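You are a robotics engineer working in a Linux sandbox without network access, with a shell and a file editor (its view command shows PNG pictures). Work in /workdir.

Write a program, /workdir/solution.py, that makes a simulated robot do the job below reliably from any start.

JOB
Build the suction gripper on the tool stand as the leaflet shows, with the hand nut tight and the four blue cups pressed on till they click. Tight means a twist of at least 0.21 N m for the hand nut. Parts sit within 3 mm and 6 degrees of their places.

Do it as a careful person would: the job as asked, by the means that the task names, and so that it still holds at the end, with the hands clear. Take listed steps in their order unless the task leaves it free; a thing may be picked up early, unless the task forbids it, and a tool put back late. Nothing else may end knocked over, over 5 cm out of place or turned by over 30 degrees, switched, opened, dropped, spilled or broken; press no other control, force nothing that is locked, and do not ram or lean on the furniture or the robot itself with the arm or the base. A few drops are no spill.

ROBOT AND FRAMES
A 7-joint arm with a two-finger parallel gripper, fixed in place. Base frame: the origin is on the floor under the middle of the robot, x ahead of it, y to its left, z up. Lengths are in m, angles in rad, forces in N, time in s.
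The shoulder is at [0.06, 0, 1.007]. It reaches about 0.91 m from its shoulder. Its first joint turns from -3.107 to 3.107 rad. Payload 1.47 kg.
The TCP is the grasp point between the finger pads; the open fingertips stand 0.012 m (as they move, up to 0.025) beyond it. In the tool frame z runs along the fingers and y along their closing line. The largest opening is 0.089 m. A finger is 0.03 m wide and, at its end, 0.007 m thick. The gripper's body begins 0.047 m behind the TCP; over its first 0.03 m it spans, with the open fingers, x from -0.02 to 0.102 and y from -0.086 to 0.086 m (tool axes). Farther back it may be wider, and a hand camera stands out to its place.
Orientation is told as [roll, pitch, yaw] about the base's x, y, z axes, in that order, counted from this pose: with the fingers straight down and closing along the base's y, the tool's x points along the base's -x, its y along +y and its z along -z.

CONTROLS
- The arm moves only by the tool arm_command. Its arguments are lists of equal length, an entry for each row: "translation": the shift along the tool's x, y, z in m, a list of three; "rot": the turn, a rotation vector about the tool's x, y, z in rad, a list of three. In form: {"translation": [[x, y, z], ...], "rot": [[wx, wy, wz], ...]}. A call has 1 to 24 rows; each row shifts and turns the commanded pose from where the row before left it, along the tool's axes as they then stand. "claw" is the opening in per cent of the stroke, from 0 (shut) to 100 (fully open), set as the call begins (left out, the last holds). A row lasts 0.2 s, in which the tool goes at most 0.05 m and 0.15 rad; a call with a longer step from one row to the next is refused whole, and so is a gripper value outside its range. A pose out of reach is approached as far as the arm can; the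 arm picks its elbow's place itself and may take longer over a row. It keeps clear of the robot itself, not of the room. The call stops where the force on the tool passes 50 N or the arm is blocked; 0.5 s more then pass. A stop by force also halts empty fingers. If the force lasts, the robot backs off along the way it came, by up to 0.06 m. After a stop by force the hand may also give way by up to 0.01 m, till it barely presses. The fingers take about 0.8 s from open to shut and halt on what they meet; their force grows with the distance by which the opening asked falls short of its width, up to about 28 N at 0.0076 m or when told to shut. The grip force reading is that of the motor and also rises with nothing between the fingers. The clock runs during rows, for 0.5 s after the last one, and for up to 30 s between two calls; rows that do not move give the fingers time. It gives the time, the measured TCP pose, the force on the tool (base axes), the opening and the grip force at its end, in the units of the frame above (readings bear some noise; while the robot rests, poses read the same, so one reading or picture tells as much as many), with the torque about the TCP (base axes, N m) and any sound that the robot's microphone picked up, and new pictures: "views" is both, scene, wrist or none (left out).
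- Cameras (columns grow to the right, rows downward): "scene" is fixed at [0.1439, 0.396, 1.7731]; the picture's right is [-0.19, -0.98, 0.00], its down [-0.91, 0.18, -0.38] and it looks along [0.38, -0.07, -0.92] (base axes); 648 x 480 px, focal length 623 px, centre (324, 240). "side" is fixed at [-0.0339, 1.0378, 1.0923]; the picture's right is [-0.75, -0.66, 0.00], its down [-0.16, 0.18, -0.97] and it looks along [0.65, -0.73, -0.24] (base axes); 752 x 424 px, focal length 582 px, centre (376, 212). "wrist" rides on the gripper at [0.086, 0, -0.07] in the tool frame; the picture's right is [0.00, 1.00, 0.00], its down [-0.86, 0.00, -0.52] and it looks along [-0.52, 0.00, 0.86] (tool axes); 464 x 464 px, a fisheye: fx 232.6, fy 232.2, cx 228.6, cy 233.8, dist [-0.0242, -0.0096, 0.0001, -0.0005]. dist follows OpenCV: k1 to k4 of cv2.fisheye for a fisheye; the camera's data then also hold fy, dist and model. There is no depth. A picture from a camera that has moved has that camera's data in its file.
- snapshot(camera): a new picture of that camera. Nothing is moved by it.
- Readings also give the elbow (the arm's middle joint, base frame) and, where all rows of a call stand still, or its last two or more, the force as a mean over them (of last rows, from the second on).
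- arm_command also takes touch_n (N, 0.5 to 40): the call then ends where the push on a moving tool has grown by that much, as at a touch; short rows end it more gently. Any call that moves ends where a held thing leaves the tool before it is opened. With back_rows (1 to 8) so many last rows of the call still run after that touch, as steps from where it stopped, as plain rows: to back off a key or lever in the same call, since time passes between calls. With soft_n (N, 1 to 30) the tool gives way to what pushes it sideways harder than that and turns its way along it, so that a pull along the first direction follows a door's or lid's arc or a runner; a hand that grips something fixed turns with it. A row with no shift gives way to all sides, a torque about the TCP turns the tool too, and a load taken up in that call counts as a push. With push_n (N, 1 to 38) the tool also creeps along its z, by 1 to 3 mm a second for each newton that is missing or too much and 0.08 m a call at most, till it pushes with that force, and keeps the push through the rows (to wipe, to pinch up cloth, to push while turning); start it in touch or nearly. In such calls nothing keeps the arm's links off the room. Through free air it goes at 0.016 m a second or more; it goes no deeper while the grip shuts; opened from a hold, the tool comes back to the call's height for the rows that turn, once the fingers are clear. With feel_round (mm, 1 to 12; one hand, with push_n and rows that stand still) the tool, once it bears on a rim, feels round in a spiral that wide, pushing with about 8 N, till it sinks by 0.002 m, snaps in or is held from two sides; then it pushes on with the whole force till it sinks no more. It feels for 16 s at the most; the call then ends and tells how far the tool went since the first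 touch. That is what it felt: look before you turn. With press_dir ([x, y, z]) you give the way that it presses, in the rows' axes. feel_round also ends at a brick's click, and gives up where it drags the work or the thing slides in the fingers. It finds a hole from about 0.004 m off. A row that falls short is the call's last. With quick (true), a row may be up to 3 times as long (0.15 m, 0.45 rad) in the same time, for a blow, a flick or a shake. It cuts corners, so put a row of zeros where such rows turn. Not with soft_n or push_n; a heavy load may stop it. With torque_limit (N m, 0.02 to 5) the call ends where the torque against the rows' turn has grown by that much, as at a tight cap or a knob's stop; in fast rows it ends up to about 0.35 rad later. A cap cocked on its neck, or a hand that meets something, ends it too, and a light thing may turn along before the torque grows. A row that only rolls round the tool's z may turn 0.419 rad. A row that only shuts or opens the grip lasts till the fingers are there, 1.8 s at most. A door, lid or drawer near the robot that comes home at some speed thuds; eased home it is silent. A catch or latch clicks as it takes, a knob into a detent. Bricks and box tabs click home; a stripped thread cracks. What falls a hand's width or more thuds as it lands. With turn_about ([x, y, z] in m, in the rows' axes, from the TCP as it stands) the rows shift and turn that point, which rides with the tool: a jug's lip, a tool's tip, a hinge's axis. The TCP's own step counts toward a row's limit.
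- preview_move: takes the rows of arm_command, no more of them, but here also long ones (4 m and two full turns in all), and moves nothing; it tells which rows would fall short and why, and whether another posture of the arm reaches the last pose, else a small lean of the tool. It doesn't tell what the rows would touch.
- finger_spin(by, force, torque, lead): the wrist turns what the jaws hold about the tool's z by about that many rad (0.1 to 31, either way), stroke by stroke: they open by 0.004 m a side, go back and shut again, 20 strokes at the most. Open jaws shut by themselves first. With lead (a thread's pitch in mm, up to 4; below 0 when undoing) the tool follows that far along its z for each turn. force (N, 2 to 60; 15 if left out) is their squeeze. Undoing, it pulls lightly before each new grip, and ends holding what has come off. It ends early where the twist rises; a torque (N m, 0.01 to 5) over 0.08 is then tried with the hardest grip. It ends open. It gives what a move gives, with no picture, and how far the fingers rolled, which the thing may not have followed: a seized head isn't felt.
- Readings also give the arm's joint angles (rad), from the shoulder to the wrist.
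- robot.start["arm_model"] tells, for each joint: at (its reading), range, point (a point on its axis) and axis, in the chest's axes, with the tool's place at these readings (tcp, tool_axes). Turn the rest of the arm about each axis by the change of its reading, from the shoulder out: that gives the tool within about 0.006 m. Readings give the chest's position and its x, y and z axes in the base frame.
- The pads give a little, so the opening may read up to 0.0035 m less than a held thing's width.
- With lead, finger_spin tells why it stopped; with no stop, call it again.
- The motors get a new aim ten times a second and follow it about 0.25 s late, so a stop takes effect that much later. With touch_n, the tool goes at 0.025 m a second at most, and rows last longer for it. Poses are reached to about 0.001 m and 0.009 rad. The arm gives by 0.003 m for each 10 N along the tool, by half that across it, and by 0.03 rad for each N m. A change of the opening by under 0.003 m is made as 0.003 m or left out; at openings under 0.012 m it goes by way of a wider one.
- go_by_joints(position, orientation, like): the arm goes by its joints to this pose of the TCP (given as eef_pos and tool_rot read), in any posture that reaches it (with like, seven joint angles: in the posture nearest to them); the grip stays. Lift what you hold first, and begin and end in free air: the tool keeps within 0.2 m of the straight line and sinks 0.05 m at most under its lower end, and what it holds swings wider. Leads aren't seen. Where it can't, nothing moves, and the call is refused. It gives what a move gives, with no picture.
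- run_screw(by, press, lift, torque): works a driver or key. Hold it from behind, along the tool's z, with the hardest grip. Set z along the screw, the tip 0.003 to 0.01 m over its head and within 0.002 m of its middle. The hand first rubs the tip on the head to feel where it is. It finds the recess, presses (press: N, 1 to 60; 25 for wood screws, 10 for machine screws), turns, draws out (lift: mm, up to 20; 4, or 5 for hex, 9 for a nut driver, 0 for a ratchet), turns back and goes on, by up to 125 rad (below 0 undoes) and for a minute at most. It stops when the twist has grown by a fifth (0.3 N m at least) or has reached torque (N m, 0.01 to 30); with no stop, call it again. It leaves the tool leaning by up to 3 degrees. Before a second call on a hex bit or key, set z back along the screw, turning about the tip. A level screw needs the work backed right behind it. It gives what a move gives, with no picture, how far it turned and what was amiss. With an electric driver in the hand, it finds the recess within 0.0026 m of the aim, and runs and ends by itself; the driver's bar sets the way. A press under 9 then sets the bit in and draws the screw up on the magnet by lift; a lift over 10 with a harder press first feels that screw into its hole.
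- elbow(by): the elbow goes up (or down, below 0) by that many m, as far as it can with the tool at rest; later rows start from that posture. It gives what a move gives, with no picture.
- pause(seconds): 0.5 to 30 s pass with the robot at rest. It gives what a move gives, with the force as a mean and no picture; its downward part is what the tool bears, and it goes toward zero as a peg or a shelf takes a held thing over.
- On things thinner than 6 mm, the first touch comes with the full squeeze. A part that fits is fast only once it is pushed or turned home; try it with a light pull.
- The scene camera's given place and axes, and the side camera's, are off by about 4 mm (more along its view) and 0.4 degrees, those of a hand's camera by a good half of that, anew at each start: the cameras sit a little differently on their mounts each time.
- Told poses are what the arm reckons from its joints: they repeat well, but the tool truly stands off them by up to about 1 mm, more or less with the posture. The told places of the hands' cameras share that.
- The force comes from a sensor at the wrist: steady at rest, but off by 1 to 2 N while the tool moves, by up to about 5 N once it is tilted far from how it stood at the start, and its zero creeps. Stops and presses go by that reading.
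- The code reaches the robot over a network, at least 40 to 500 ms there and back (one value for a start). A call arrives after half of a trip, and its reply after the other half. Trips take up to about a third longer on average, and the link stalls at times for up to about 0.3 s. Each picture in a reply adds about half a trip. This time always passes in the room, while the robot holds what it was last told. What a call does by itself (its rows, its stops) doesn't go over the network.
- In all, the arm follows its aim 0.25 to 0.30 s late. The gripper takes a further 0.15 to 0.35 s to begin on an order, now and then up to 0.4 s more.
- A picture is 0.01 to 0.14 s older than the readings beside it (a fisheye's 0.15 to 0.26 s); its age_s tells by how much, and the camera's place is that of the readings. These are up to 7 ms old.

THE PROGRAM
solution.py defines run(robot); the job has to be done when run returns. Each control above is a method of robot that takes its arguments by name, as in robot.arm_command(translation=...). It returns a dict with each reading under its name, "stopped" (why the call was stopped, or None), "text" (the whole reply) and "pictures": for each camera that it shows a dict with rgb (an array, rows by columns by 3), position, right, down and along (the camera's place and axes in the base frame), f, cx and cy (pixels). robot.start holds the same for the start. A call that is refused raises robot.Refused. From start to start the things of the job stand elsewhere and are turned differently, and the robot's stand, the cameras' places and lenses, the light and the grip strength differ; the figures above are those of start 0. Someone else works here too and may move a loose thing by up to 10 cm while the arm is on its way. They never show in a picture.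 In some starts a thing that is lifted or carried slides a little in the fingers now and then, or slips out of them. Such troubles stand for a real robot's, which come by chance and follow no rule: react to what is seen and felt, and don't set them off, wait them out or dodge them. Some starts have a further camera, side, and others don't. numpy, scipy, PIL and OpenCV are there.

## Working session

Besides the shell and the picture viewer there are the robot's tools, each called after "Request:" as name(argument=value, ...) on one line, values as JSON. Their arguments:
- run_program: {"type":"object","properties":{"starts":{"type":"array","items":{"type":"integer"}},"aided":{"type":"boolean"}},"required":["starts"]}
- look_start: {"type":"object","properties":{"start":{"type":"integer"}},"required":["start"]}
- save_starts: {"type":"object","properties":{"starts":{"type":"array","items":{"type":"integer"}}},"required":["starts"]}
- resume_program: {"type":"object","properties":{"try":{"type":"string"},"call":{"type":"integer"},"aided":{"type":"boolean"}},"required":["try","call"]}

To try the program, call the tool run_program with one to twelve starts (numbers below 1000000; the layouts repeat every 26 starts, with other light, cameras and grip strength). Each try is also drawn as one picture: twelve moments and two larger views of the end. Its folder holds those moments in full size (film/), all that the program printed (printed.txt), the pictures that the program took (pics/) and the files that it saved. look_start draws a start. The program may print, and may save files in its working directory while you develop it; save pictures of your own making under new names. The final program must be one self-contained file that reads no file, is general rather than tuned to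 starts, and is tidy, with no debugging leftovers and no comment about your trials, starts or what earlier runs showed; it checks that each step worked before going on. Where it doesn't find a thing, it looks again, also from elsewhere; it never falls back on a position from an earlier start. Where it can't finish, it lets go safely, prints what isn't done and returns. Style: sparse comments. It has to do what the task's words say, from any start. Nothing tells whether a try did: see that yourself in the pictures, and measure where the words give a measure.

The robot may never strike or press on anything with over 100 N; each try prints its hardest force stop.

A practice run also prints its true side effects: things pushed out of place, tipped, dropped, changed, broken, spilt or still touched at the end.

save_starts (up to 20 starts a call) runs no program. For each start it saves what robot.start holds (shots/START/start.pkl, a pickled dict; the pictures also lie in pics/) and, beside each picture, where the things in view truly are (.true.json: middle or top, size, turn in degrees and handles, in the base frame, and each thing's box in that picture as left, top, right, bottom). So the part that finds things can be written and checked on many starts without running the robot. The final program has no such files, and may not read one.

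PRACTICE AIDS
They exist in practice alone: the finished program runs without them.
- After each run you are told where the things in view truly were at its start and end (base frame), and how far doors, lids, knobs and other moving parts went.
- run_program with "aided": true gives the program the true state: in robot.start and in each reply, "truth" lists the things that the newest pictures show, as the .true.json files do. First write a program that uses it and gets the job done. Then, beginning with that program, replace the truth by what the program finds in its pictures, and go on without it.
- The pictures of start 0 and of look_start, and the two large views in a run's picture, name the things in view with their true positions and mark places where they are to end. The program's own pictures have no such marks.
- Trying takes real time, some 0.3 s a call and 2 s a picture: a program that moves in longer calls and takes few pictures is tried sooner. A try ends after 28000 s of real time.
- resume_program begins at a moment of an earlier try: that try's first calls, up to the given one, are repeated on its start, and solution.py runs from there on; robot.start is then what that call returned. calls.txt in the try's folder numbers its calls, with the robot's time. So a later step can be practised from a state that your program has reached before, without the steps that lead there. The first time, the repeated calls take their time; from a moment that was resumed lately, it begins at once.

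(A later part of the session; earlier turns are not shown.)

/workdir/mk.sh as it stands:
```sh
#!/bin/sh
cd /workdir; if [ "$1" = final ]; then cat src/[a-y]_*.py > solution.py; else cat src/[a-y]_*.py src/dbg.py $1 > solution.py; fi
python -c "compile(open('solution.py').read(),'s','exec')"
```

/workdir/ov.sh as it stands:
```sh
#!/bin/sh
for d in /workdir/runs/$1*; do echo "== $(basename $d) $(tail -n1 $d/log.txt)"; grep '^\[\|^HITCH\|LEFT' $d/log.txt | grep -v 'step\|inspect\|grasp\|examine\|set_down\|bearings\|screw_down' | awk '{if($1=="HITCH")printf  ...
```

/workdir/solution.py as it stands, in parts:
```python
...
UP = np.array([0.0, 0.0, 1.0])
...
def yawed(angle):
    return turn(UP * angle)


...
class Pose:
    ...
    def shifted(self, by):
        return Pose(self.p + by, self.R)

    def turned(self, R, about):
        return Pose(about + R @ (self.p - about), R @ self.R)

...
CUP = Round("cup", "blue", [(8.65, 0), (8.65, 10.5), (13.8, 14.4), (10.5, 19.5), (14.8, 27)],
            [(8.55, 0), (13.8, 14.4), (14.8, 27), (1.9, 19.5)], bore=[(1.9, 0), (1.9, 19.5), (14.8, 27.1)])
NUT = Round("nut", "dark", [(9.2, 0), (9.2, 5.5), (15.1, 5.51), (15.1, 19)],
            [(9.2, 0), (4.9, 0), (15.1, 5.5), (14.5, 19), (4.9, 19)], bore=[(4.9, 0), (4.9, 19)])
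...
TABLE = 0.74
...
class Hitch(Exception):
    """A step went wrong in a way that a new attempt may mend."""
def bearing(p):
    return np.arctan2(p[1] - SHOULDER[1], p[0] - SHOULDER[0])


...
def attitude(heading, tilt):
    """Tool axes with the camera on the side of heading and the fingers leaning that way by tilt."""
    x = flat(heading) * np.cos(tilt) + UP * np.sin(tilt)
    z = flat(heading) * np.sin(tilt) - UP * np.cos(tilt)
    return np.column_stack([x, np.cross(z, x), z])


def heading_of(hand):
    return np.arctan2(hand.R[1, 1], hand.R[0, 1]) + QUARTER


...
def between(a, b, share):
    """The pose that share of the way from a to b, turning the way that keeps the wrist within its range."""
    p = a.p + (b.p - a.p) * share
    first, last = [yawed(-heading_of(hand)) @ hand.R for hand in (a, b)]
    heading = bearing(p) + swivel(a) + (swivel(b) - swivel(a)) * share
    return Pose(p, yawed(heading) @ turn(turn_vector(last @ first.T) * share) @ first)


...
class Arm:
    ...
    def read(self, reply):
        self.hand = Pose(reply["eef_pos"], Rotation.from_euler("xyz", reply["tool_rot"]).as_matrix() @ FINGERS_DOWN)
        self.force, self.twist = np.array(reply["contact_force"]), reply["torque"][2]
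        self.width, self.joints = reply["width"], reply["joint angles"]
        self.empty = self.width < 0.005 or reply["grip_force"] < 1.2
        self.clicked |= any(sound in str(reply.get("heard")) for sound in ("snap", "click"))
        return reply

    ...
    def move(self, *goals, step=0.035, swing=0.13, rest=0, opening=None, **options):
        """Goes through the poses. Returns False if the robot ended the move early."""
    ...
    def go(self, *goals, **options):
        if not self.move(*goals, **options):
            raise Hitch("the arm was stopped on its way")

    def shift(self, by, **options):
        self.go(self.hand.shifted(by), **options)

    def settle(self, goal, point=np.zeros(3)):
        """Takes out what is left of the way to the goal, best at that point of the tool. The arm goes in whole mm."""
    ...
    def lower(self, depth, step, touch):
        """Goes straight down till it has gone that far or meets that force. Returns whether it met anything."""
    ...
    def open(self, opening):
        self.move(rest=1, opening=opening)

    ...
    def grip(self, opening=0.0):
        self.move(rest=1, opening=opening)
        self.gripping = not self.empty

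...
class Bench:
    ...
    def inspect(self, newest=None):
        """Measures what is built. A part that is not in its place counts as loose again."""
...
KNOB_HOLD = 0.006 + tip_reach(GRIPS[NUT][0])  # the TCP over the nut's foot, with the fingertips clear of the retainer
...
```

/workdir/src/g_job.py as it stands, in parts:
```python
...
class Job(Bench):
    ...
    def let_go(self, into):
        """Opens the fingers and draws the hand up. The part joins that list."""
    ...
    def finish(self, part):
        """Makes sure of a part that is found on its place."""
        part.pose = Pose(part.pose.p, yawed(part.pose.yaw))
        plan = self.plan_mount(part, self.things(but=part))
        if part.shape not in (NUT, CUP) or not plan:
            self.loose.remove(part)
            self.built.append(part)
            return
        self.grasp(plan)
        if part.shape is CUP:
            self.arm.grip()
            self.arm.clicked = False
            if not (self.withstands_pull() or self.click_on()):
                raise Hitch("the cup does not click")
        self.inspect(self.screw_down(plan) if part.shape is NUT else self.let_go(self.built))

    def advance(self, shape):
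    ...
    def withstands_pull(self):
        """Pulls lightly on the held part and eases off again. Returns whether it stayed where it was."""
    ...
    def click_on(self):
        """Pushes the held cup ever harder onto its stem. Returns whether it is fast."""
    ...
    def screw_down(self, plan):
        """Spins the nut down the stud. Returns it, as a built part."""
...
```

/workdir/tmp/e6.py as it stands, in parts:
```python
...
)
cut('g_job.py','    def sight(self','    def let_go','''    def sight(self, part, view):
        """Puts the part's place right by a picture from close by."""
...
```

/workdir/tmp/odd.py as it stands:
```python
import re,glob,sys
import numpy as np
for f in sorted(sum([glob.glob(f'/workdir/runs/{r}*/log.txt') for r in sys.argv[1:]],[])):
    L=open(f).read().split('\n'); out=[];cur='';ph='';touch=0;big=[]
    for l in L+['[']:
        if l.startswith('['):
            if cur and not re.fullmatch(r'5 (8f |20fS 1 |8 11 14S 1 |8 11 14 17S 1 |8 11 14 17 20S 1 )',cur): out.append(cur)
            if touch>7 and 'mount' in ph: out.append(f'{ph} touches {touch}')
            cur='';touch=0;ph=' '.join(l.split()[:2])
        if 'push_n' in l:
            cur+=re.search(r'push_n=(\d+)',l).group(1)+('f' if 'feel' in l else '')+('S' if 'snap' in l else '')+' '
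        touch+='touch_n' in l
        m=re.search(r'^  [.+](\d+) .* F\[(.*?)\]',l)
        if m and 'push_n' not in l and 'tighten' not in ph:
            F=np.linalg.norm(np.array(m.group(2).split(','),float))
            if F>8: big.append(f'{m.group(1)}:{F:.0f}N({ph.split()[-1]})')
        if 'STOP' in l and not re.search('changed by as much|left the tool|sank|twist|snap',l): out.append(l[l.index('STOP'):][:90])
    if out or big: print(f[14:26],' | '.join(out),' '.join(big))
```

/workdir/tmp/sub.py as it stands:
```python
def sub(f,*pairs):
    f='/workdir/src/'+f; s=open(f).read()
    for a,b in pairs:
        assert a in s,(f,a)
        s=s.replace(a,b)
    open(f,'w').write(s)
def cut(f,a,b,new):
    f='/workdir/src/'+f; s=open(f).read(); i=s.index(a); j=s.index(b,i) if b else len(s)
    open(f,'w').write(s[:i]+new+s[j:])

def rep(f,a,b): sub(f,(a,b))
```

Request:
run_program(starts=[337,338,339,340,341,342,343,344,345,346,347,348], aided=true)

```text
start 337: the program ran to its end; ended at 942 s after 462 calls; force stops 0; side effects: none; picture: runs/036_start337/film.png
truly, at the start (base frame, m): cross manifold middle [0.505, 0.323, 0.75], turned -154.0 degrees; cross retainer middle [0.74, 0.37, 0.758], turned -90.0 degrees; brass stem middle [0.658, 0.077, 0.774], turned 157.0 degrees; brass stem middle [0.73, -0.142, 0.769], turned -90.0 degrees; brass stem middle [0.738, 0.108, 0.769], turned -132.0 degrees; brass stem middle [0.558, 0.046, 0.774], turned -130.0 degrees; suction cup middle [0.737, 0.219, 0.754], turned -78.0 degrees; suction cup middle [0.448, 0.148, 0.754], turned 43.0 degrees; suction cup middle [0.654, -0.003, 0.759], turned -84.0 degrees; suction cup middle [0.792, 0.058, 0.754], turned -106.0 degrees; hand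 nut middle [0.816, -0.092, 0.749], turned -133.0 degrees
truly, at the end (base frame, m): cross manifold middle [0.641, 0.2, 0.785], turned 179.0 degrees; cross retainer middle [0.641, 0.2, 0.801], turned -91.0 degrees; brass stem middle [0.591, 0.201, 0.809], turned -167.0 degrees; brass stem middle [0.642, 0.251, 0.809], turned -55.0 degrees; brass stem middle [0.691, 0.2, 0.809], turned -136.0 degrees; brass stem middle [0.64, 0.15, 0.809], turned -121.0 degrees; suction cup middle [0.591, 0.201, 0.845], turned -63.0 degrees; suction cup middle [0.691, 0.2, 0.845], turned 40.0 degrees; suction cup middle [0.64, 0.15, 0.845], turned -70.0 degrees; suction cup middle [0.642, 0.251, 0.845], turned -110.0 degrees; hand nut middle [0.64, 0.2, 0.813], turned -129.0 degrees
The gripper is built.

start 338: the program ran to its end; ended at 921 s after 443 calls; force stops 0; side effects: none; picture: runs/036_start338/film.png
truly, at the start (base frame, m): cross manifold middle [0.507, 0.601, 0.75], turned 15.0 degrees; cross retainer middle [0.69, 0.52, 0.758], turned -90.0 degrees; brass stem middle [0.67, 0.344, 0.769], turned 136.0 degrees; brass stem middle [0.743, 0.258, 0.769], turned -3.0 degrees; brass stem middle [0.454, 0.302, 0.769], turned -47.0 degrees; brass stem middle [0.7, 0.27, 0.769], turned 123.0 degrees; suction cup middle [0.52, 0.288, 0.754], turned 115.0 degrees; suction cup middle [0.399, 0.265, 0.754], turned -6.0 degrees; suction cup middle [0.555, 0.188, 0.759], turned -150.0 degrees; suction cup middle [0.471, -0.041, 0.754], turned -88.0 degrees; hand nut middle [0.569, 0.453, 0.749], turned -63.0 degrees
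truly, at the end (base frame, m): cross manifold middle [0.591, 0.35, 0.785], turned 1.0 degrees; cross retainer middle [0.591, 0.351, 0.801], turned -89.0 degrees; brass stem middle [0.592, 0.3, 0.809], turned 135.0 degrees; brass stem middle [0.541, 0.35, 0.809], turned 13.0 degrees; brass stem middle [0.641, 0.351, 0.809], turned -51.0 degrees; brass stem middle [0.59, 0.401, 0.809], turned 138.0 degrees; suction cup middle [0.59, 0.401, 0.845], turned 97.0 degrees; suction cup middle [0.592, 0.3, 0.845], turned -14.0 degrees; suction cup middle [0.541, 0.35, 0.845], turned -100.0 degrees; suction cup middle [0.641, 0.351, 0.845], turned -51.0 degrees; hand nut middle [0.59, 0.35, 0.813], turned -174.0 degrees
The gripper is built.

start 339: the program ran to its end; ended at 1131 s after 545 calls; force stops 0; side effects: none; picture: runs/036_start339/film.png
truly, at the start (base frame, m): cross manifold middle [0.538, 0.344, 0.75], turned -91.0 degrees; cross retainer middle [0.69, 0.27, 0.758], turned -90.0 degrees; brass stem middle [0.732, -0.212, 0.769], turned 147.0 degrees; brass stem middle [0.591, 0.232, 0.769], turned -30.0 degrees; brass stem middle [0.699, 0.172, 0.769], turned -31.0 degrees; brass stem middle [0.451, -0.167, 0.769], turned -89.0 degrees; suction cup middle [0.657, 0.04, 0.754], turned 122.0 degrees; suction cup middle [0.406, 0.126, 0.754], turned 108.0 degrees; suction cup middle [0.537, 0.067, 0.754], turned -144.0 degrees; suction cup middle [0.71, 0.109, 0.754], turned -25.0 degrees; hand nut middle [0.723, -0.145, 0.749], turned 9.0 degrees
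truly, at the end (base frame, m): cross manifold middle [0.59, 0.1, 0.785], turned -91.0 degrees; cross retainer middle [0.591, 0.1, 0.801], turned -91.0 degrees; brass stem middle [0.541, 0.101, 0.809], turned -146.0 degrees; brass stem middle [0.59, 0.05, 0.809], turned -45.0 degrees; brass stem middle [0.641, 0.1, 0.809], turned -38.0 degrees; brass stem middle [0.592, 0.151, 0.809], turned -51.0 degrees; suction cup middle [0.641, 0.1, 0.845], turned 175.0 degrees; suction cup middle [0.541, 0.101, 0.845], turned -64.0 degrees; suction cup middle [0.592, 0.151, 0.845], turned -158.0 degrees; suction cup middle [0.59, 0.05, 0.845], turned -132.0 degrees; hand nut middle [0.59, 0.1, 0.813], turned 15.0 degrees; leaflet middle [0.868, 0.112, 0.873], turned -91.0 degrees
Hitch: a part has been moved
The gripper is built.

start 340: the program ran to its end; ended at 1026 s after 512 calls; force stops 0; side effects: none; picture: runs/036_start340/film.png
truly, at the start (base frame, m): cross manifold middle [0.41, 0.414, 0.75], turned 21.0 degrees; cross retainer middle [0.74, 0.47, 0.758], turned -90.0 degrees; brass stem middle [0.475, 0.265, 0.769], turned 57.0 degrees; brass stem middle [0.59, 0.244, 0.769], turned -46.0 degrees; brass stem middle [0.615, 0.178, 0.774], turned 92.0 degrees; brass stem middle [0.683, 0.211, 0.769], turned 65.0 degrees; suction cup middle [0.626, 0.405, 0.754], turned 85.0 degrees; suction cup middle [0.503, 0.114, 0.754], turned 25.0 degrees; suction cup middle [0.693, -0.06, 0.754], turned -133.0 degrees; suction cup middle [0.777, 0.191, 0.754], turned 78.0 degrees; hand nut middle [0.716, 0.369, 0.749], turned 92.0 degrees
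truly, at the end (base frame, m): cross manifold middle [0.64, 0.3, 0.785], turned -2.0 degrees; cross retainer middle [0.64, 0.3, 0.801], turned -92.0 degrees; brass stem middle [0.643, 0.351, 0.809], turned 43.0 degrees; brass stem middle [0.639, 0.25, 0.809], turned -50.0 degrees; brass stem middle [0.691, 0.298, 0.809], turned 64.0 degrees; brass stem middle [0.59, 0.302, 0.809], turned 174.0 degrees; suction cup middle [0.639, 0.251, 0.845], turned 15.0 degrees; suction cup middle [0.643, 0.351, 0.845], turned 42.0 degrees; suction cup middle [0.691, 0.298, 0.845], turned -102.0 degrees; suction cup middle [0.59, 0.302, 0.845], turned 92.0 degrees; hand nut middle [0.64, 0.3, 0.813], turned 46.0 degrees
Hitch: the part left the fingers
The gripper is built.

start 341: the program ran to its end; ended at 898 s after 483 calls; force stops 0; side effects: none; picture: runs/036_start341/film.png
truly, at the start (base frame, m): cross manifold middle [0.403, 0.051, 0.75], turned -87.0 degrees; cross retainer middle [0.69, 0.27, 0.758], turned -90.0 degrees; brass stem middle [0.674, 0.048, 0.769], turned 122.0 degrees; brass stem middle [0.555, 0.039, 0.769], turned -114.0 degrees; brass stem middle [0.734, 0.061, 0.769], turned 14.0 degrees; brass stem middle [0.439, -0.079, 0.769], turned 113.0 degrees; suction cup middle [0.518, 0.241, 0.754], turned 168.0 degrees; suction cup middle [0.743, -0.22, 0.754], turned 95.0 degrees; suction cup middle [0.55, -0.296, 0.754], turned -58.0 degrees; suction cup middle [0.596, -0.123, 0.759], turned 79.0 degrees; hand nut middle [0.718, -0.106, 0.749], turned 80.0 degrees
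truly, at the end (base frame, m): cross manifold middle [0.59, 0.1, 0.785], turned -89.0 degrees; cross retainer middle [0.59, 0.099, 0.801], turned -89.0 degrees; brass stem middle [0.641, 0.101, 0.809], turned 127.0 degrees; brass stem middle [0.54, 0.099, 0.809], turned -74.0 degrees; brass stem middle [0.589, 0.15, 0.809], turned -21.0 degrees; brass stem middle [0.591, 0.05, 0.809], turned 131.0 degrees; suction cup middle [0.54, 0.099, 0.845], turned 153.0 degrees; suction cup middle [0.589, 0.15, 0.845], turned 129.0 degrees; suction cup middle [0.591, 0.05, 0.845], turned -22.0 degrees; suction cup middle [0.641, 0.101, 0.845], turned 134.0 degrees; hand nut middle [0.59, 0.1, 0.813], turned 134.0 degrees
Hitch: a part has been moved
The gripper is built.

start 342: the program ran to its end; ended at 1476 s after 729 calls; force stops 0; side effects: none; picture: runs/036_start342/film.png
truly, at the start (base frame, m): cross manifold middle [0.472, 0.499, 0.75], turned -173.0 degrees; cross retainer middle [0.69, 0.47, 0.758], turned -90.0 degrees; brass stem middle [0.75, 0.026, 0.769], turned 0.0 degrees; brass stem middle [0.424, 0.333, 0.769], turned 111.0 degrees; brass stem middle [0.651, 0.323, 0.769], turned -97.0 degrees; brass stem middle [0.738, 0.139, 0.769], turned -39.0 degrees; suction cup middle [0.458, 0.128, 0.754], turned -2.0 degrees; suction cup middle [0.707, 0.236, 0.754], turned -9.0 degrees; suction cup middle [0.508, 0.268, 0.754], turned -178.0 degrees; suction cup middle [0.626, -0.1, 0.754], turned 148.0 degrees; hand nut middle [0.482, -0.046, 0.749], turned 131.0 degrees
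truly, at the end (base frame, m): cross manifold middle [0.59, 0.3, 0.785], turned -178.0 degrees; cross retainer middle [0.591, 0.3, 0.801], turned -89.0 degrees; brass stem middle [0.541, 0.299, 0.809], turned 29.0 degrees; brass stem middle [0.64, 0.301, 0.809], turned 108.0 degrees; brass stem middle [0.589, 0.35, 0.809], turned -91.0 degrees; brass stem middle [0.592, 0.25, 0.809], turned -37.0 degrees; suction cup middle [0.592, 0.251, 0.845], turned -121.0 degrees; suction cup middle [0.589, 0.35, 0.845], turned 40.0 degrees; suction cup middle [0.64, 0.301, 0.845], turned 168.0 degrees; suction cup middle [0.541, 0.299, 0.845], turned 88.0 degrees; hand nut middle [0.59, 0.3, 0.813], turned 8.0 degrees
Hitch: the part left the fingers
Hitch: the part left the fingers
Hitch: a part has been moved
Hitch: the part left the fingers
The gripper is built.

start 343: the program ran to its end; ended at 1442 s after 701 calls; force stops 0; side effects: none; picture: runs/036_start343/film.png
truly, at the start (base frame, m): cross manifold middle [0.404, 0.593, 0.75], turned 125.0 degrees; cross retainer middle [0.69, 0.52, 0.758], turned -90.0 degrees; brass stem middle [0.387, 0.371, 0.769], turned 150.0 degrees; brass stem middle [0.608, 0.143, 0.774], turned 94.0 degrees; brass stem middle [0.57, 0.425, 0.769], turned 50.0 degrees; brass stem middle [0.719, 0.161, 0.769], turned -176.0 degrees; suction cup middle [0.689, 0.066, 0.754], turned -161.0 degrees; suction cup middle [0.692, 0.304, 0.754], turned -46.0 degrees; suction cup middle [0.568, 0.084, 0.759], turned -22.0 degrees; suction cup middle [0.776, 0.064, 0.754], turned 46.0 degrees; hand nut middle [0.5, 0.418, 0.749], turned 87.0 degrees
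truly, at the end (base frame, m): cross manifold middle [0.591, 0.349, 0.785], turned 90.0 degrees; cross retainer middle [0.591, 0.349, 0.801], turned -90.0 degrees; brass stem middle [0.641, 0.349, 0.809], turned 136.0 degrees; brass stem middle [0.541, 0.349, 0.809], turned 115.0 degrees; brass stem middle [0.591, 0.399, 0.809], turned 142.0 degrees; brass stem middle [0.591, 0.299, 0.809], turned -161.0 degrees; suction cup middle [0.541, 0.349, 0.845], turned -131.0 degrees; suction cup middle [0.591, 0.399, 0.845], turned -92.0 degrees; suction cup middle [0.591, 0.299, 0.845], turned -49.0 degrees; suction cup middle [0.641, 0.349, 0.845], turned 71.0 degrees; hand nut middle [0.59, 0.35, 0.813], turned -24.0 degrees
Hitch: the part left the fingers
Hitch: the part left the fingers
Hitch: the part left the fingers
Hitch: the part left the fingers
The gripper is built.

start 344: the program ran to its end; ended at 959 s after 490 calls; force stops 0; side effects: none; picture: runs/036_start344/film.png
truly, at the start (base frame, m): cross manifold middle [0.479, 0.45, 0.75], turned 171.0 degrees; cross retainer middle [0.69, 0.47, 0.758], turned -90.0 degrees; brass stem middle [0.705, 0.06, 0.769], turned -99.0 degrees; brass stem middle [0.7, -0.112, 0.769], turned 158.0 degrees; brass stem middle [0.518, 0.244, 0.769], turned -54.0 degrees; brass stem middle [0.412, 0.206, 0.769], turned -177.0 degrees; suction cup middle [0.721, 0.295, 0.754], turned -25.0 degrees; suction cup middle [0.427, 0.024, 0.754], turned -89.0 degrees; suction cup middle [0.512, 0.31, 0.754], turned 97.0 degrees; suction cup middle [0.451, 0.27, 0.754], turned -71.0 degrees; hand nut middle [0.661, 0.313, 0.749], turned 152.0 degrees
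truly, at the end (base frame, m): cross manifold middle [0.591, 0.3, 0.785], turned 89.0 degrees; cross retainer middle [0.591, 0.3, 0.801], turned -90.0 degrees; brass stem middle [0.541, 0.301, 0.809], turned -73.0 degrees; brass stem middle [0.59, 0.25, 0.809], turned -167.0 degrees; brass stem middle [0.641, 0.299, 0.809], turned -55.0 degrees; brass stem middle [0.592, 0.35, 0.809], turned -174.0 degrees; suction cup middle [0.641, 0.3, 0.845], turned 0.0 degrees; suction cup middle [0.541, 0.301, 0.845], turned -62.0 degrees; suction cup middle [0.59, 0.25, 0.845], turned 132.0 degrees; suction cup middle [0.592, 0.35, 0.845], turned -85.0 degrees; hand nut middle [0.59, 0.3, 0.813], turned 144.0 degrees
The gripper is built.

start 345: the program ran to its end; ended at 1011 s after 517 calls; force stops 0; side effects: none; picture: runs/036_start345/film.png
truly, at the start (base frame, m): cross manifold middle [0.456, 0.602, 0.75], turned -67.0 degrees; cross retainer middle [0.69, 0.52, 0.758], turned -90.0 degrees; brass stem middle [0.633, 0.404, 0.769], turned -126.0 degrees; brass stem middle [0.53, 0.411, 0.769], turned -142.0 degrees; brass stem middle [0.462, 0.4, 0.769], turned -19.0 degrees; brass stem middle [0.725, 0.169, 0.748], turned -96.0 degrees; suction cup middle [0.759, 0.364, 0.754], turned 27.0 degrees; suction cup middle [0.65, -0.041, 0.754], turned 72.0 degrees; suction cup middle [0.495, 0.069, 0.759], turned -10.0 degrees; suction cup middle [0.317, 0.31, 0.754], turned 90.0 degrees; hand nut middle [0.647, 0.322, 0.751], turned -111.0 degrees
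truly, at the end (base frame, m): cross manifold middle [0.591, 0.349, 0.785], turned -91.0 degrees; cross retainer middle [0.591, 0.349, 0.801], turned -91.0 degrees; brass stem middle [0.541, 0.35, 0.809], turned -81.0 degrees; brass stem middle [0.592, 0.399, 0.809], turned -158.0 degrees; brass stem middle [0.641, 0.349, 0.809], turned -33.0 degrees; brass stem middle [0.59, 0.299, 0.809], turned 163.0 degrees; suction cup middle [0.541, 0.35, 0.845], turned 35.0 degrees; suction cup middle [0.59, 0.299, 0.845], turned 106.0 degrees; suction cup middle [0.641, 0.349, 0.845], turned 22.0 degrees; suction cup middle [0.592, 0.399, 0.845], turned 76.0 degrees; hand nut middle [0.59, 0.35, 0.813], turned 173.0 degrees
The gripper is built.

start 346: the program ran to its end; ended at 1013 s after 524 calls; force stops 0; side effects: none; picture: runs/036_start346/film.png
truly, at the start (base frame, m): cross manifold middle [0.398, 0.353, 0.75], turned -107.0 degrees; cross retainer middle [0.69, 0.37, 0.758], turned -90.0 degrees; brass stem middle [0.695, 0.236, 0.769], turned -78.0 degrees; brass stem middle [0.668, 0.142, 0.769], turned -33.0 degrees; brass stem middle [0.556, 0.054, 0.774], turned -149.0 degrees; brass stem middle [0.755, 0.156, 0.769], turned -87.0 degrees; suction cup middle [0.514, 0.231, 0.754], turned -162.0 degrees; suction cup middle [0.727, 0.037, 0.754], turned 98.0 degrees; suction cup middle [0.45, 0.14, 0.754], turned -126.0 degrees; suction cup middle [0.444, 0.015, 0.754], turned 51.0 degrees; hand nut middle [0.72, -0.049, 0.749], turned -97.0 degrees
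truly, at the end (base frame, m): cross manifold middle [0.59, 0.2, 0.785], turned 180.0 degrees; cross retainer middle [0.59, 0.201, 0.801], turned -90.0 degrees; brass stem middle [0.591, 0.25, 0.809], turned -76.0 degrees; brass stem middle [0.641, 0.201, 0.809], turned -28.0 degrees; brass stem middle [0.541, 0.202, 0.809], turned -132.0 degrees; brass stem middle [0.591, 0.151, 0.809], turned -105.0 degrees; suction cup middle [0.591, 0.151, 0.845], turned -138.0 degrees; suction cup middle [0.591, 0.25, 0.845], turned 154.0 degrees; suction cup middle [0.641, 0.201, 0.845], turned -172.0 degrees; suction cup middle [0.541, 0.202, 0.845], turned 75.0 degrees; hand nut middle [0.59, 0.2, 0.813], turned -92.0 degrees
Hitch: a part has been moved
The gripper is built.

start 347: the program ran to its end; ended at 1157 s after 508 calls; force stops 0; side effects: none; picture: runs/036_start347/film.png
truly, at the start (base frame, m): cross manifold middle [0.486, 0.549, 0.75], turned 68.0 degrees; cross retainer middle [0.69, 0.52, 0.758], turned -90.0 degrees; brass stem middle [0.732, 0.285, 0.769], turned 31.0 degrees; brass stem middle [0.694, 0.405, 0.769], turned -156.0 degrees; brass stem middle [0.487, 0.35, 0.769], turned 176.0 degrees; brass stem middle [0.747, 0.196, 0.769], turned -78.0 degrees; suction cup middle [0.512, 0.425, 0.754], turned -104.0 degrees; suction cup middle [0.685, -0.08, 0.754], turned 43.0 degrees; suction cup middle [0.594, 0.167, 0.759], turned -46.0 degrees; suction cup middle [0.685, 0.277, 0.754], turned -15.0 degrees; hand nut middle [0.71, 0.107, 0.749], turned -58.0 degrees
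truly, at the end (base frame, m): cross manifold middle [0.59, 0.35, 0.785], turned 1.0 degrees; cross retainer middle [0.591, 0.351, 0.801], turned -90.0 degrees; brass stem middle [0.591, 0.301, 0.809], turned 50.0 degrees; brass stem middle [0.541, 0.35, 0.809], turned -152.0 degrees; brass stem middle [0.59, 0.401, 0.809], turned 174.0 degrees; brass stem middle [0.641, 0.351, 0.809], turned -29.0 degrees; suction cup middle [0.59, 0.401, 0.845], turned -178.0 degrees; suction cup middle [0.641, 0.351, 0.845], turned 82.0 degrees; suction cup middle [0.591, 0.301, 0.845], turned -95.0 degrees; suction cup middle [0.541, 0.35, 0.845], turned -48.0 degrees; hand nut middle [0.59, 0.35, 0.813], turned -68.0 degrees
Hitch: a part has been moved
The gripper is built.

start 348: the program ran to its end; ended at 1130 s after 506 calls; force stops 0; side effects: none; picture: runs/036_start348/film.png
truly, at the start (base frame, m): cross manifold middle [0.478, 0.322, 0.75], turned 32.0 degrees; cross retainer middle [0.69, 0.47, 0.758], turned -90.0 degrees; brass stem middle [0.767, 0.163, 0.769], turned 38.0 degrees; brass stem middle [0.511, 0.16, 0.774], turned -75.0 degrees; brass stem middle [0.682, 0.107, 0.769], turned -51.0 degrees; brass stem middle [0.539, -0.116, 0.769], turned -107.0 degrees; suction cup middle [0.343, 0.22, 0.754], turned -46.0 degrees; suction cup middle [0.69, 0.306, 0.754], turned 150.0 degrees; suction cup middle [0.617, 0.193, 0.759], turned 43.0 degrees; suction cup middle [0.738, -0.01, 0.754], turned 32.0 degrees; hand nut middle [0.762, 0.102, 0.749], turned 43.0 degrees
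truly, at the end (base frame, m): cross manifold middle [0.59, 0.3, 0.785], turned 1.0 degrees; cross retainer middle [0.591, 0.3, 0.801], turned -89.0 degrees; brass stem middle [0.541, 0.3, 0.809], turned 58.0 degrees; brass stem middle [0.641, 0.301, 0.809], turned -81.0 degrees; brass stem middle [0.592, 0.25, 0.809], turned -51.0 degrees; brass stem middle [0.591, 0.351, 0.809], turned -71.0 degrees; suction cup middle [0.541, 0.3, 0.845], turned -49.0 degrees; suction cup middle [0.641, 0.301, 0.845], turned 174.0 degrees; suction cup middle [0.592, 0.251, 0.845], turned 98.0 degrees; suction cup middle [0.591, 0.351, 0.845], turned 67.0 degrees; hand nut middle [0.59, 0.3, 0.813], turned 94.0 degrees
Hitch: the part left the fingers
Hitch: the part left the fingers
The gripper is built.
```

```bash
cd /workdir && ./ov.sh 036 && python3 tmp/odd.py 036
```

```text
== 036_start337 END 462 calls 1316 s
[1]overview [35]m [67]m [94]m [143]m [178]m [210]m [227]move_aside:nut [260]m [302]tighten [329]m [361]m [398]m [435]m 
== 036_start338 END 443 calls 1320 s
[1]overview [25]move_aside:stem [58]m [92]m [123]m [151]m [186]m [213]m [255]m [289]tighten [313]m [346]m [387]m [422]m 
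== 036_start339 END 545 calls 1523 s
[1]overview [25]move_aside:cup [59]m [98]m [136]m [168]m [194]m [235]m [268]m [304]tighten [335]m [368]m LEFT cup !a part has been moved | [399]recover [405]overview [437]m [460]move_aside:cup [482]move_aside:cup [524]m 
== 036_start340 END 512 calls 1438 s
[1]overview [25]move_aside:nut [60]m [101]m [126]m [147]move_aside:stem [178]m [211]m !the part left the fingers | [213]recover [222]overview [256]m [288]m [318]m [351]tighten [381]m [415]m [451]m [490]m 
== 036_start341 END 482 calls 1366 s
[1]overview [34]m [66]m [99]m [147]m [181]m [213]m [247]m [283]tighten [309]m LEFT cup !a part has been moved | [337]recover [358]m [398]m [436]m [462]finish 
== 036_start342 END 729 calls 1887 s
[1]overview [25]move_aside:stem [61]m [104]m [137]m [166]m [211]m [243]m [274]m [304]tighten [332]m [366]m [405]m !the part left the fingers | [407]recover [421]move_aside:cup !the part left the fingers | [436]recover LEFT cup !a part has been moved | [452]recover [466]move_aside:cup [491]move_aside:cup [522]move_aside:cup !the part left the fingers | [542]recover [556]move_aside:cup [580]move_aside:cup [615]m [641]move_aside:cup [666]move_aside:cup [705]m 
== 036_start343 END 701 calls 1765 s
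[1]overview [34]m [72]m [101]m !the part left the fingers | [103]recover [128]m [162]m [195]m [226]m [252]m [288]tighten [317]m [348]m !the part left the fingers | [350]recover [356]overview [378]move_aside:cup [400]move_aside:cup [438]m !the part left the fingers | [440]recover [454]move_aside:cup [479]move_aside:cup [514]m !the part left the fingers | [516]recover [526]overview [560]m [594]m [620]move_aside:cup [645]move_aside:cup [679]m 
== 036_start344 END 490 calls 1365 s
[1]overview [25]move_aside:nut [48]move_aside:cup [82]m [118]m [161]m [190]m [221]m [259]m [291]m [328]tighten [358]m [394]m [429]m [467]m 
== 036_start345 END 517 calls 1461 s
[1]overview [25]move_aside:nut [66]m [104]m [131]m [158]m [176]move_aside:stem [200]move_aside:stem [239]m [268]m [301]m [342]tighten [378]m [417]m [455]m [491]m 
== 036_start346 END 524 calls 1419 s
[1]overview [25]move_aside:cup [63]m [99]m [126]m [151]m [182]m [215]m [246]m [279]tighten LEFT cup !a part has been moved | [300]recover [310]move_aside:cup [329]move_aside:cup [356]move_aside:cup [392]m [431]m [468]m [499]m 
== 036_start347 END 508 calls 1514 s
[1]overview [35]m [69]m [101]m [131]m [171]m [205]m [260]m [296]tighten [325]m [355]m LEFT cup !a part has been moved | [378]recover [388]move_aside:cup [413]move_aside:cup [449]m [486]m 
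== 036_start348 END 506 calls 1497 s
[1]overview [25]move_aside:cup [60]m [92]m [123]m [153]m !the part left the fingers | [155]recover [178]m [208]m !the part left the fingers | [210]recover [234]m [261]m [294]m [335]tighten [364]m [398]m [433]m [485]m 
036_start339 5 20f 8 11 14S 1  
036_start341 1  
036_start348 5 8 11 14 17 20 23 1 1 5 20f 8 11 14 17 20 23 1S  
```

```bash
cd /workdir/runs && awk '/^\[433\] mount/,/inspect/' 036_start348/log.txt | cut -c1-150 | grep -v ' pau '; awk '/^\[436\] mount/,/finish/' 036_start341/log.txt | cut -c1-170 | grep -v ' pau \|^  \.'
```

```text
[433] mount  t=982.4
  .434 arm n24  p[542.5 299.1 146.8] F[-1.1, -0.4, 0.0] T0.0 w29.3 g28 j0.2  
  .435 arm n1  p[542.5 299.  146.8] F[-1.3, -0.6, 0.2] T0.0 w29.3 g28 j0.2  
  .436 arm n2  p[540.8 301.  141. ] F[-1.2, -0.6, 0.0] T-0.01 w29.3 g28 j0.2  
  .437 arm n2  p[542.2 299.3 139.8] F[-0.9, -0.7, 0.0] T-0.01 w29.3 g27 j0.2  
  held@438 cup [541.3 299.2 109.7] y-148.2 a[0.2 0.1] d[ 0.  -0.2  8.8] | err [-1.6 -0.8 -0.8] tilt 2
  fit@438 line_up group [-0.4  0.4  0. ] y-0.0 a[ 0. -0.] d[-0.4  0.4  0. ] s0.69 
  .439 arm n2  p[541.3 300.  148.7] F[-1.1, -0.5, 0.3] T-0.01 w29.3 g27 j0.2  
  .440 arm n1 claw=0 p[541.3 299.9 148.6] F[-1.0, -0.5, 0.2] T0.0 w29.3 g28 j0.2  
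  +441 arm n14 touch_n=3 p[541.4 300.9 129.1] F[-1.0, -0.6, -0.1] T0.0 w29.3 g27 j0.2  
  +442 arm n5 push_n=5 p[541.6 301.  128.5] F[-1.6, -0.4, 4.3] T0.0 w29.3 g28 j0.2  
  +443 arm n5 push_n=8 soft_n=1.5 p[542.  301.1 128.4] F[-2.7, -0.7, 7.2] T-0.01 w29.3 g28 j0.2  
  +444 arm n5 push_n=11 soft_n=1.5 p[542.7 301.4 128.3] F[-2.6, -1.1, 10.9] T-0.01 w29.3 g28 j0.2  
  +445 arm n5 push_n=14 soft_n=1.5 p[544.  302.7 127.8] F[-1.5, -0.5, 14.0] T0.0 w29.3 g27 j0.2  
  +446 arm n5 push_n=17 soft_n=1.5 p[544.8 302.7 127.6] F[-0.8, 0.3, 16.0] T0.0 w29.3 g27 j0.2  
  +447 arm n5 push_n=20 soft_n=1.5 p[544.6 301.7 122.4] F[0.6, -2.1, 9.3] T0.01 w29.3 g28 j0.2  
  +448 arm n5 push_n=23 soft_n=1.5 p[544.4 301.8 119.6] F[-1.2, -1.1, 21.1] T0.0 w29.3 g27 j0.2  
  +449 arm n5 push_n=1 soft_n=1.5 p[541.9 299.8 121.1] F[0.3, -0.7, 3.5] T0.0 w29.3 g27 j0.2  
  .450 arm n3  p[541.6 299.7 121.3] F[2.0, 0.3, 0.0] T0.0 w29.3 g27 j0.2  
  .451 arm n3  p[541.3 299.3 121.7] F[2.9, 0.9, -2.0] T0.0 w29.3 g27 j0.2  
  .452 arm n3  p[540.8 299.1 122.9] F[2.9, 1.2, -3.2] T0.0 w29.3 g27 j0.2  
  .453 arm n3  p[540.3 299.2 127. ] F[-1.0, -0.8, -0.1] T0.0 w29.3 g28 j0.2  
  +454 arm n5 push_n=1 soft_n=1.5 p[541. 299. 125.] F[-0.4, -0.3, 0.4] T0.0 w29.3 g27 j0.2  
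  +455 arm n5 push_n=5 p[541.3 299.6 120.7] F[-1.2, -0.7, 4.4] T0.0 w29.3 g28 j0.2  
  +456 arm n5 push_n=20 feel_round=4 p[543.1 302.1 119.3] F[-5.1, -6.9, 7.7] T0.01 w28.9 g27 j0.2 {'the tool went since the first touch': [0.0017, 0.0
  +457 arm n5 push_n=8 soft_n=1.5 p[542.7 301.8 119.3] F[-0.9, -2.4, 7.2] T0.0 w28.9 g28 j0.2  
  +458 arm n5 push_n=11 soft_n=1.5 p[542.9 301.8 119.1] F[-2.5, -2.5, 11.4] T0.0 w28.9 g27 j0.2  
  +459 arm n5 push_n=14 soft_n=1.5 p[542.9 301.4 118.5] F[-2.5, -2.1, 13.8] T0.0 w28.9 g27 j0.2  
  +460 arm n5 push_n=17 soft_n=1.5 p[543.  301.4 118.2] F[-2.1, -2.1, 17.2] T0.0 w28.9 g28 j0.2  
  +461 arm n5 push_n=20 soft_n=1.5 p[543.1 301.4 118.1] F[-2.0, -1.4, 19.8] T0.0 w28.9 g27 j0.2  
  +462 arm n5 push_n=23 soft_n=1.5 p[543.1 301.3 118. ] F[-1.8, -1.5, 22.2] T0.0 w28.9 g27 j0.2  
  +463 arm n5 push_n=1 soft_n=1.5 p[540.2 299.4 117.9] F[2.4, 0.6, 1.2] T-0.01 w28.9 g27 j0.2 {'heard': 'snap'} 
  .464 arm n1 claw=47.4 p[539.2 299.1 116.8] F[-0.8, -0.8, 0.1] T0.0 w42.4 g0 j0.2  
  .465 arm n3  p[538.6 298.8 156.7] F[-0.9, -0.7, -0.1] T0.0 w42.4 g0 j0.2  
[465] inspect cup [539.8 299.4  79.7] y-148.7 a[-0.3 -0.2] t=1055.6
[436] mount  t=831.1
  held@442 cup [591.7  50.4 110.5] y-174.7 a[-0.1 -0.1] d[ 0.   0.1 -0.3] | err [-0.4 -0.6  0. ] tilt 0
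  fit@442 line_up group [-0.4  0.2  0. ] y-0.0 a[0. 0.] d[-0.3  0.2  0. ] s0.74 
  +444 arm n14 touch_n=3 p[592.7  50.2 127.4] F[-0.5, 0.4, -0.3] T-0.01 w29.3 g28 j1.1  STOP stopped in row 11: the force on the tool changed by as much as was asked; the
  +446 arm n5 push_n=5 p[592.8  49.9 122.2] F[-1.4, 0.1, 1.9] T-0.01 w29.3 g27 j1.1  
  +447 arm n5 push_n=8 soft_n=1.5 p[592.6  50.  122. ] F[-1.2, -0.3, 7.1] T-0.01 w29.3 g27 j1.1  
  +448 arm n5 push_n=11 soft_n=1.5 p[592.5  50.  121.9] F[-0.8, -0.1, 10.4] T-0.01 w29.3 g27 j1.1  
  +449 arm n5 push_n=14 soft_n=1.5 p[592.5  50.  121.8] F[-0.8, 0.2, 13.3] T-0.01 w29.3 g27 j1.1  
  +450 arm n5 push_n=17 soft_n=1.5 p[592.   49.8 120.7] F[-2.2, -0.2, 16.9] T0.01 w29.3 g28 j1.1 {'heard': 'snap'} 
  +451 arm n5 push_n=1 soft_n=1.5 p[591.9  49.8 120.7] F[2.1, 1.8, 1.6] T0.0 w29.3 g27 j1.1  
[453] inspect cup [590.7  49.7  91.1] y-174.6 a[-0.2 -0.1] t=859.7
  fit@457 follow group [-0.3 -0.2 -0. ] y0.0 a[-0. -0.] d[-0.3 -0.2  0. ] s0.65 
  fit@457 follow group [ 0.4 -2.1 -0. ] y0.2 a[-0. -0.] d[ 0.  -0.1  0. ] s0.65 
  fit@457 best_fit cup [590.8  48.8  95.1] y-174.5 a[-1.4  0.5] d[-0.2 -0.7  4. ] s0.92 | err [-0.5 -1.   3.6] tilt 0
  fit@457 best_fit cup [590.8  48.8  95.1] y-174.4 a[-1.4  0.6] d[-0.8 -1.4  3.3] s0.92 | err [-0.5 -1.   3.6] tilt 0
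  fit@457 best_fit cup [590.7  49.5  91.8] y-174.5 a[-0. -0.] d[0.2 0.6 0. ] s0.56 | err [-0.3 -0.5  0.3] tilt 0
  fit@457 best_fit cup [590.6  49.5  91.8] y-174.6 a[-0. -0.] d[-0.  -0.2  0. ] s0.57 | err [-0.4 -0.5  0.3] tilt 0
  fit@457 best_fit cup [590.7  49.5  91.8] y-174.6 a[-0. -0.] d[-0.6 -0.9  0. ] s0.57 | err [-0.3 -0.5  0.3] tilt 0
[457] step t=864.7
[458] examine cup [590.8  48.8  95.1] y-174.5 a[-1.4  0.5] t=868.7
  fit@462 best_fit cup [591.3  48.9  92.5] y-174.6 a[0.9 2.5] d[ 1.1  0.5 -2.7] s0.85 | err [ 0.5 -0.5  0.9] tilt 0
  fit@462 best_fit cup [591.8  49.6  91.8] y-174.5 a[-0.  0.] d[ 0.3  0.1 -0. ] s0.81 | err [ 0.8 -0.4  0.3] tilt 0
[462] finish cup [591.8  49.6  91.8] y-174.5 a[-0.  0.] t=872.9
```

```bash
cd /workdir/tmp && python3 - <<'E'
from sub import *
rep('g_job.py','''        if part.shape is CUP:
            self.arm.grip()
            self.arm.clicked = False
            if not (self.withstands_pull() or self.click_on()):
                raise Hitch("the cup does not click")
        self.inspect(self.screw_down(plan) if part.shape is NUT else self.let_go(self.built))
''','''        if part.shape is NUT:
            self.inspect(self.screw_down(plan))
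            return
        self.arm.grip()
        self.arm.clicked = False
        if not (self.withstands_pull() or self.click_on()):
            raise Hitch("the cup does not click")
        self.let_go(self.built)
        self.inspect()
''')
E
cd .. && ./mk.sh final && awk 'length>120' solution.py; wc solution.py; grep -n '#' solution.py | cut -c1-170; grep -n 'open(\|pickle\|truth\|import ' solution.py
python3 - <<'E'
import ast,re
src=open('/workdir/solution.py').read(); t=ast.parse(src)
names=[]
for n in ast.walk(t):
    if isinstance(n,(ast.FunctionDef,ast.ClassDef)): names.append(n.name)
    if isinstance(n,ast.Name) and isinstance(n.ctx,ast.Store): names.append(n.id)
    if isinstance(n,ast.Attribute) and isinstance(n.ctx,ast.Store): names.append(n.attr)
    if isinstance(n,ast.arg): names.append(n.arg)
print([n for n in set(names) if len(re.findall(r'\b'+n+r'\b',src))<2])
for f in ast.walk(t):
    if isinstance(f,ast.FunctionDef):
        st={n.id for n in ast.walk(f) if isinstance(n,ast.Name) and isinstance(n.ctx,ast.Store)}|{a.arg for a in f.args.args}
        ld={n.id for n in ast.walk(f) if isinstance(n,ast.Name) and isinstance(n.ctx,ast.Load)}
        u=st-ld-{'_','self'}
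        if u: print(f.name,u)
E
```

```text
 1799 10326 86473 solution.py
82:# ---------------------------------------------------------------- shapes (tables in mm, origin at the bottom centre)
83:# A shape has edges (rows of a point and its tangent), convex pieces for its silhouette and a cloud for clearance.
310:# ---------------------------------------------------------------- pictures
433:        if shape is STAND:  # only its base is dark
435:        if shape is MANIFOLD:  # its sides mirror the table
447:        if shape is NUT:  # its hub is brass
500:# ---------------------------------------------------------------- finding things
633:# ---------------------------------------------------------------- measuring
727:# ---------------------------------------------------------------- the arm
883:# ---------------------------------------------------------------- planning
891:# For each part: its width in the jaws and the height at which they pinch it.
894:LOWEST_TIPS = {STEM: 0.022, NUT: 0.003, CUP: 0.004}  # over the foot of an upright part
895:SOFT_HOLD = 0.019  # the opening that holds a rubber cup without crushing it
1085:# ---------------------------------------------------------------- knowing the bench
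1334:        if older and not self.missing():  # a missing part could be hiding them
1340:# ---------------------------------------------------------------- the job
1342:# Over the table: what each part has to get past on its way down, and the lowest height at which it can catch.
1348:GIVE = 1.5  # the side force to which the hand gives way while it pushes
1350:KNOB_HOLD = 0.006 + tip_reach(GRIPS[NUT][0])  # the TCP over the nut's foot, with the fingertips clear of the retainer
1351:TIGHT_TWISTS = (0.34, 0.32, 0.3, 0.28)  # for each new grip, all well over the 0.21 N m asked
1374:    # -------- taking and putting
1452:    # -------- clearing the way
1502:    # -------- building
1591:            touch = 6 if catches and self.load.shape is STEM else 3  # a stem slides in along its hole's chamfer
1631:                arm.open(GRIPS[CUP][0] + 0.006)  # a new grip squares a cocked cup
2:import contextlib
3:import functools
5:import cv2
6:import numpy as np
7:from scipy.spatial.transform import Rotation
861:    def open(self, opening):
1122:    def in_the_open(self, p):
1436:        self.arm.open(max(opening_for(shape), self.arm.width + 0.01))
1631:                arm.open(GRIPS[CUP][0] + 0.006)  # a new grip squares a cocked cup
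1701:            arm.open(opening_for(NUT) + 0.004)
1740:            arm.open(max(arm.width + 0.008 * arm.gripping, LOOK_OPENING))
['__mul__', '__iter__', '__call__', 'run']
edges {'eye'}
headings {'place'}
```

```bash
cd /workdir && cat mkr.sh mkx.sh; ls runs/036_start338 | grep -v '^v' | head -40; tail -5 runs/036_start338/calls.txt; awk '/tighten/,/step/' runs/036_start338/log.txt | cut -c1-130
```

```text
#!/bin/sh
# mkr.sh RUN CALL : solution that resumes with the state saved at that call
cd /workdir; python3 - "$1" "$2" <<'PY'
import pickle,sys,glob
d=glob.glob(f'/workdir/runs/{sys.argv[1]}*')[0]; st=pickle.load(open(f'{d}/s{int(sys.argv[2]):03d}.pkl','rb'))
st['views']=[pickle.load(open(f'{d}/v{n:03d}.pkl','rb')) for n in (3,5,7,9,11,13,15)]
pickle.dump(st,open('/workdir/tmp/state.pkl','wb'))
open('/workdir/tmp/r.py','w').write("\nrestore('/workdir/tmp/state.pkl')\n")
PY
./mk.sh tmp/r.py
#!/bin/sh
cd /workdir; cat src/[a-y]_*.py src/dbg.py > solution.py; echo >> solution.py; cat "$1" >> solution.py
calls.txt
film
film.png
log.txt
pics
printed.txt
s021.pkl
s044.pkl
s075.pkl
s108.pkl
s137.pkl
s168.pkl
s198.pkl
s239.pkl
s289.pkl
s300.pkl
s333.pkl
s369.pkl
s407.pkl
s441.pkl
solution.py
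439 912.7 s snapshot
440 915.2 s arm_command
441 915.3 s snapshot
442 918.3 s arm_command
443 920.7 s arm_command
[289] tighten t=661.2
  .290 arm n12 claw=53 p[589.7 350.5 133.9] F[-0.1, -0.3, 0.0] T0.0 w47.3 g0 j0.4  
  fit@291 tighten nut [589.9 349.3  63.4] y-0.2 a[ 0. -0.] d[-0.4 -0.2  0. ] s0.77 | err [-0.1 -0.7 -0.1] tilt 0
  .292 arm n2  p[589.9 349.3 134.2] F[-0.1, -0.2, 0.0] T0.0 w47.3 g0 j0.4  
  +293 arm n9 touch_n=5 p[589.8 349.1  93.9] F[-0.4, 0.0, 0.2] T-0.01 w47.3 g0 j0.4  
  .294 arm n1 claw=0 p[589.8 349.2  94.3] F[-0.6, 0.4, 0.2] T-0.02 w31.7 g28 j0.4  
  .295 arm n2  p[589.8 349.3  94.3] F[-0.2, -0.5, 0.2] T0.12 w31.2 g28 j0.3  
  .296 arm n2  p[589.9 349.6  94.3] F[0.6, -0.3, -0.2] T0.35 w31.2 g27 j0.3  
  .297 arm n2  p[590.1 349.7  94.1] F[0.7, -0.5, 0.3] T0.34 w30.7 g28 j0.3  
  .298 arm n2  p[590.1 349.6  94.1] F[1.6, 1.3, 0.2] T0.47 w30.7 g28 j0.3  
  .299 arm n1 claw=53 p[590.  349.4  93.9] F[0.0, -0.4, 0.2] T-0.01 w47.3 g0 j0.3  
  .300 arm n4  p[590.3 348.9 139.7] F[-0.3, -0.2, -0.2] T0.0 w47.3 g0 j0.3  
[300] step t=679.6
```

```bash
cd /workdir && cat > tmp/twist.py <<'E'
def run(robot):
    arm=Arm(robot)
    def nut():
        r=robot.snapshot(camera="wrist")
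        t=[t for t in r["truth"] if "nut" in t["name"]]
        return t[0] if t else None
    n=nut(); c=np.array(n["centre"]); print(n)
    centre=np.array([c[0],c[1],TABLE+0.0634+KNOB_HOLD])
    goal=Pose(centre,attitude(np.pi/4-0.06,0))
    arm.go(*(between(arm.hand,goal.shifted(UP*0.1),s) for s in np.linspace(.1,1,10)),rest=1,opening=0.04)
    arm.settle(goal.shifted(UP*0.07))
    print("met",arm.lower(0.07,0.005,5)); arm.settle(goal)
    zero=arm.twist; arm.grip(); print("grip",arm.width,arm.twist-zero,nut()["yaw"])
    for i in range(12):
        arm.move(arm.hand.turned(yawed(0.016),arm.hand.p),swing=0.016,rest=1)
        n=nut(); print(i,"hand",round(np.degrees(heading_of(arm.hand)),1),"twist",round(arm.twist-zero,2),"nut",n and n["yaw"],arm.force)
    arm.open(0.04); arm.shift(UP*0.08,step=0.01)
E
./mk.sh final && cat tmp/twist.py >> solution.py
```

```text
(no output)
```

Request:
resume_program(try="036_start338", call=443, aided=true)

```text
start 338: the program ran to its end; ended at 956 s after 35 calls; force stops 0; side effects: none; picture: runs/037_start338/film.png
truly, at the start (base frame, m): cross manifold middle [0.507, 0.601, 0.75], turned 15.0 degrees; cross retainer middle [0.69, 0.52, 0.758], turned -90.0 degrees; brass stem middle [0.67, 0.344, 0.769], turned 136.0 degrees; brass stem middle [0.743, 0.258, 0.769], turned -3.0 degrees; brass stem middle [0.454, 0.302, 0.769], turned -47.0 degrees; brass stem middle [0.7, 0.27, 0.769], turned 123.0 degrees; suction cup middle [0.52, 0.288, 0.754], turned 115.0 degrees; suction cup middle [0.399, 0.265, 0.754], turned -6.0 degrees; suction cup middle [0.555, 0.188, 0.759], turned -150.0 degrees; suction cup middle [0.471, -0.041, 0.754], turned -88.0 degrees; hand nut middle [0.569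, 0.453, 0.749], turned -63.0 degrees
truly, at the end (base frame, m): cross manifold middle [0.591, 0.35, 0.785], turned 1.0 degrees; cross retainer middle [0.591, 0.351, 0.801], turned -89.0 degrees; brass stem middle [0.592, 0.3, 0.809], turned 136.0 degrees; brass stem middle [0.541, 0.349, 0.809], turned 14.0 degrees; brass stem middle [0.641, 0.351, 0.809], turned -51.0 degrees; brass stem middle [0.59, 0.401, 0.809], turned 139.0 degrees; suction cup middle [0.59, 0.401, 0.845], turned 98.0 degrees; suction cup middle [0.592, 0.3, 0.845], turned -14.0 degrees; suction cup middle [0.541, 0.349, 0.845], turned -100.0 degrees; suction cup middle [0.641, 0.351, 0.845], turned -51.0 degrees; hand nut middle [0.59, 0.35, 0.813], turned -171.0 degrees; leaflet middle [0.904, 0.449, 0.873], turned -88.0 degrees
{'name': 'hand nut', 'centre': [0.59, 0.35, 0.813], 'size': [0.032, 0.032, 0.019], 'yaw': -174.0, 'tilt': 0, 'foot_top_z': [0.804, 0.823]}
met False
grip 0.0317 -0.04 -174.0
0 hand 42.3 twist -0.22 nut -174.0 [-0.5 -1.  -0.1]
1 hand 43.1 twist -0.04 nut -174.0 [-0.8 -0.1 -0.3]
2 hand 44.0 twist -0.21 nut -173.0 [-0.1 -0.8  0.1]
3 hand 44.9 twist -0.1 nut -173.0 [-0.5 -0.4 -0.2]
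4 hand 45.8 twist -0.1 nut -173.0 [-0.3 -0.4 -0.1]
5 hand 46.7 twist -0.18 nut -173.0 [ 0.1 -0.8  0.1]
6 hand 47.8 twist -0.03 nut -173.0 [-0.8 -0.4  0.1]
7 hand 48.5 twist -0.11 nut -173.0 [ 0.  -0.7  0. ]
8 hand 49.6 twist -0.09 nut -173.0 [-0.7 -1.   0. ]
9 hand 50.4 twist -0.24 nut -172.0 [ 0.2 -0.5 -0.4]
10 hand 51.1 twist -0.27 nut -172.0 [-0.2 -0.6 -0.4]
11 hand 52.0 twist -0.19 nut -171.0 [-1.  -0.8 -0.1]
```

```bash
cd /workdir && cat > tmp/twist.py <<'E'
def run(robot):
    arm=Arm(robot)
    def tr(name):
        r=robot.snapshot(camera="wrist")
        return [([t for t in r["truth"] if k in t["name"]] or [None])[0] for k in name]
    centre=np.array([0.5900,0.3495,TABLE+0.0634+KNOB_HOLD])
    for sign,count,h0 in ((-1,14,0.5),(1,30,-0.9)):
        goal=Pose(centre,attitude(bearing(centre)+h0,0))
        arm.go(*(between(arm.hand,goal.shifted(UP*0.045),s) for s in np.linspace(.1,1,10)),rest=1,opening=0.047)
        arm.settle(goal.shifted(UP*0.04))
        print("met",arm.lower(0.04,0.005,5)); arm.settle(goal)
        zero=arm.twist; arm.grip(); print("grip",arm.width,arm.twist-zero)
        for i in range(count):
            arm.move(arm.hand.turned(yawed(sign*0.04),arm.hand.p),swing=0.04)
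            n,m=tr(("nut","retainer")); print(i,"hand",round(np.degrees(heading_of(arm.hand)),1),"twist",round(arm.twist-zero,2),"nut",n and n["yaw"],"ret",m and m["yaw"],"w",arm.width)
            if sign<0 and arm.twist-zero>0.42: break
        arm.open(0.047); arm.shift(UP*0.045,step=0.01)
E
./mk.sh final && cat tmp/twist.py >> solution.py
```

```text
(no output)
```

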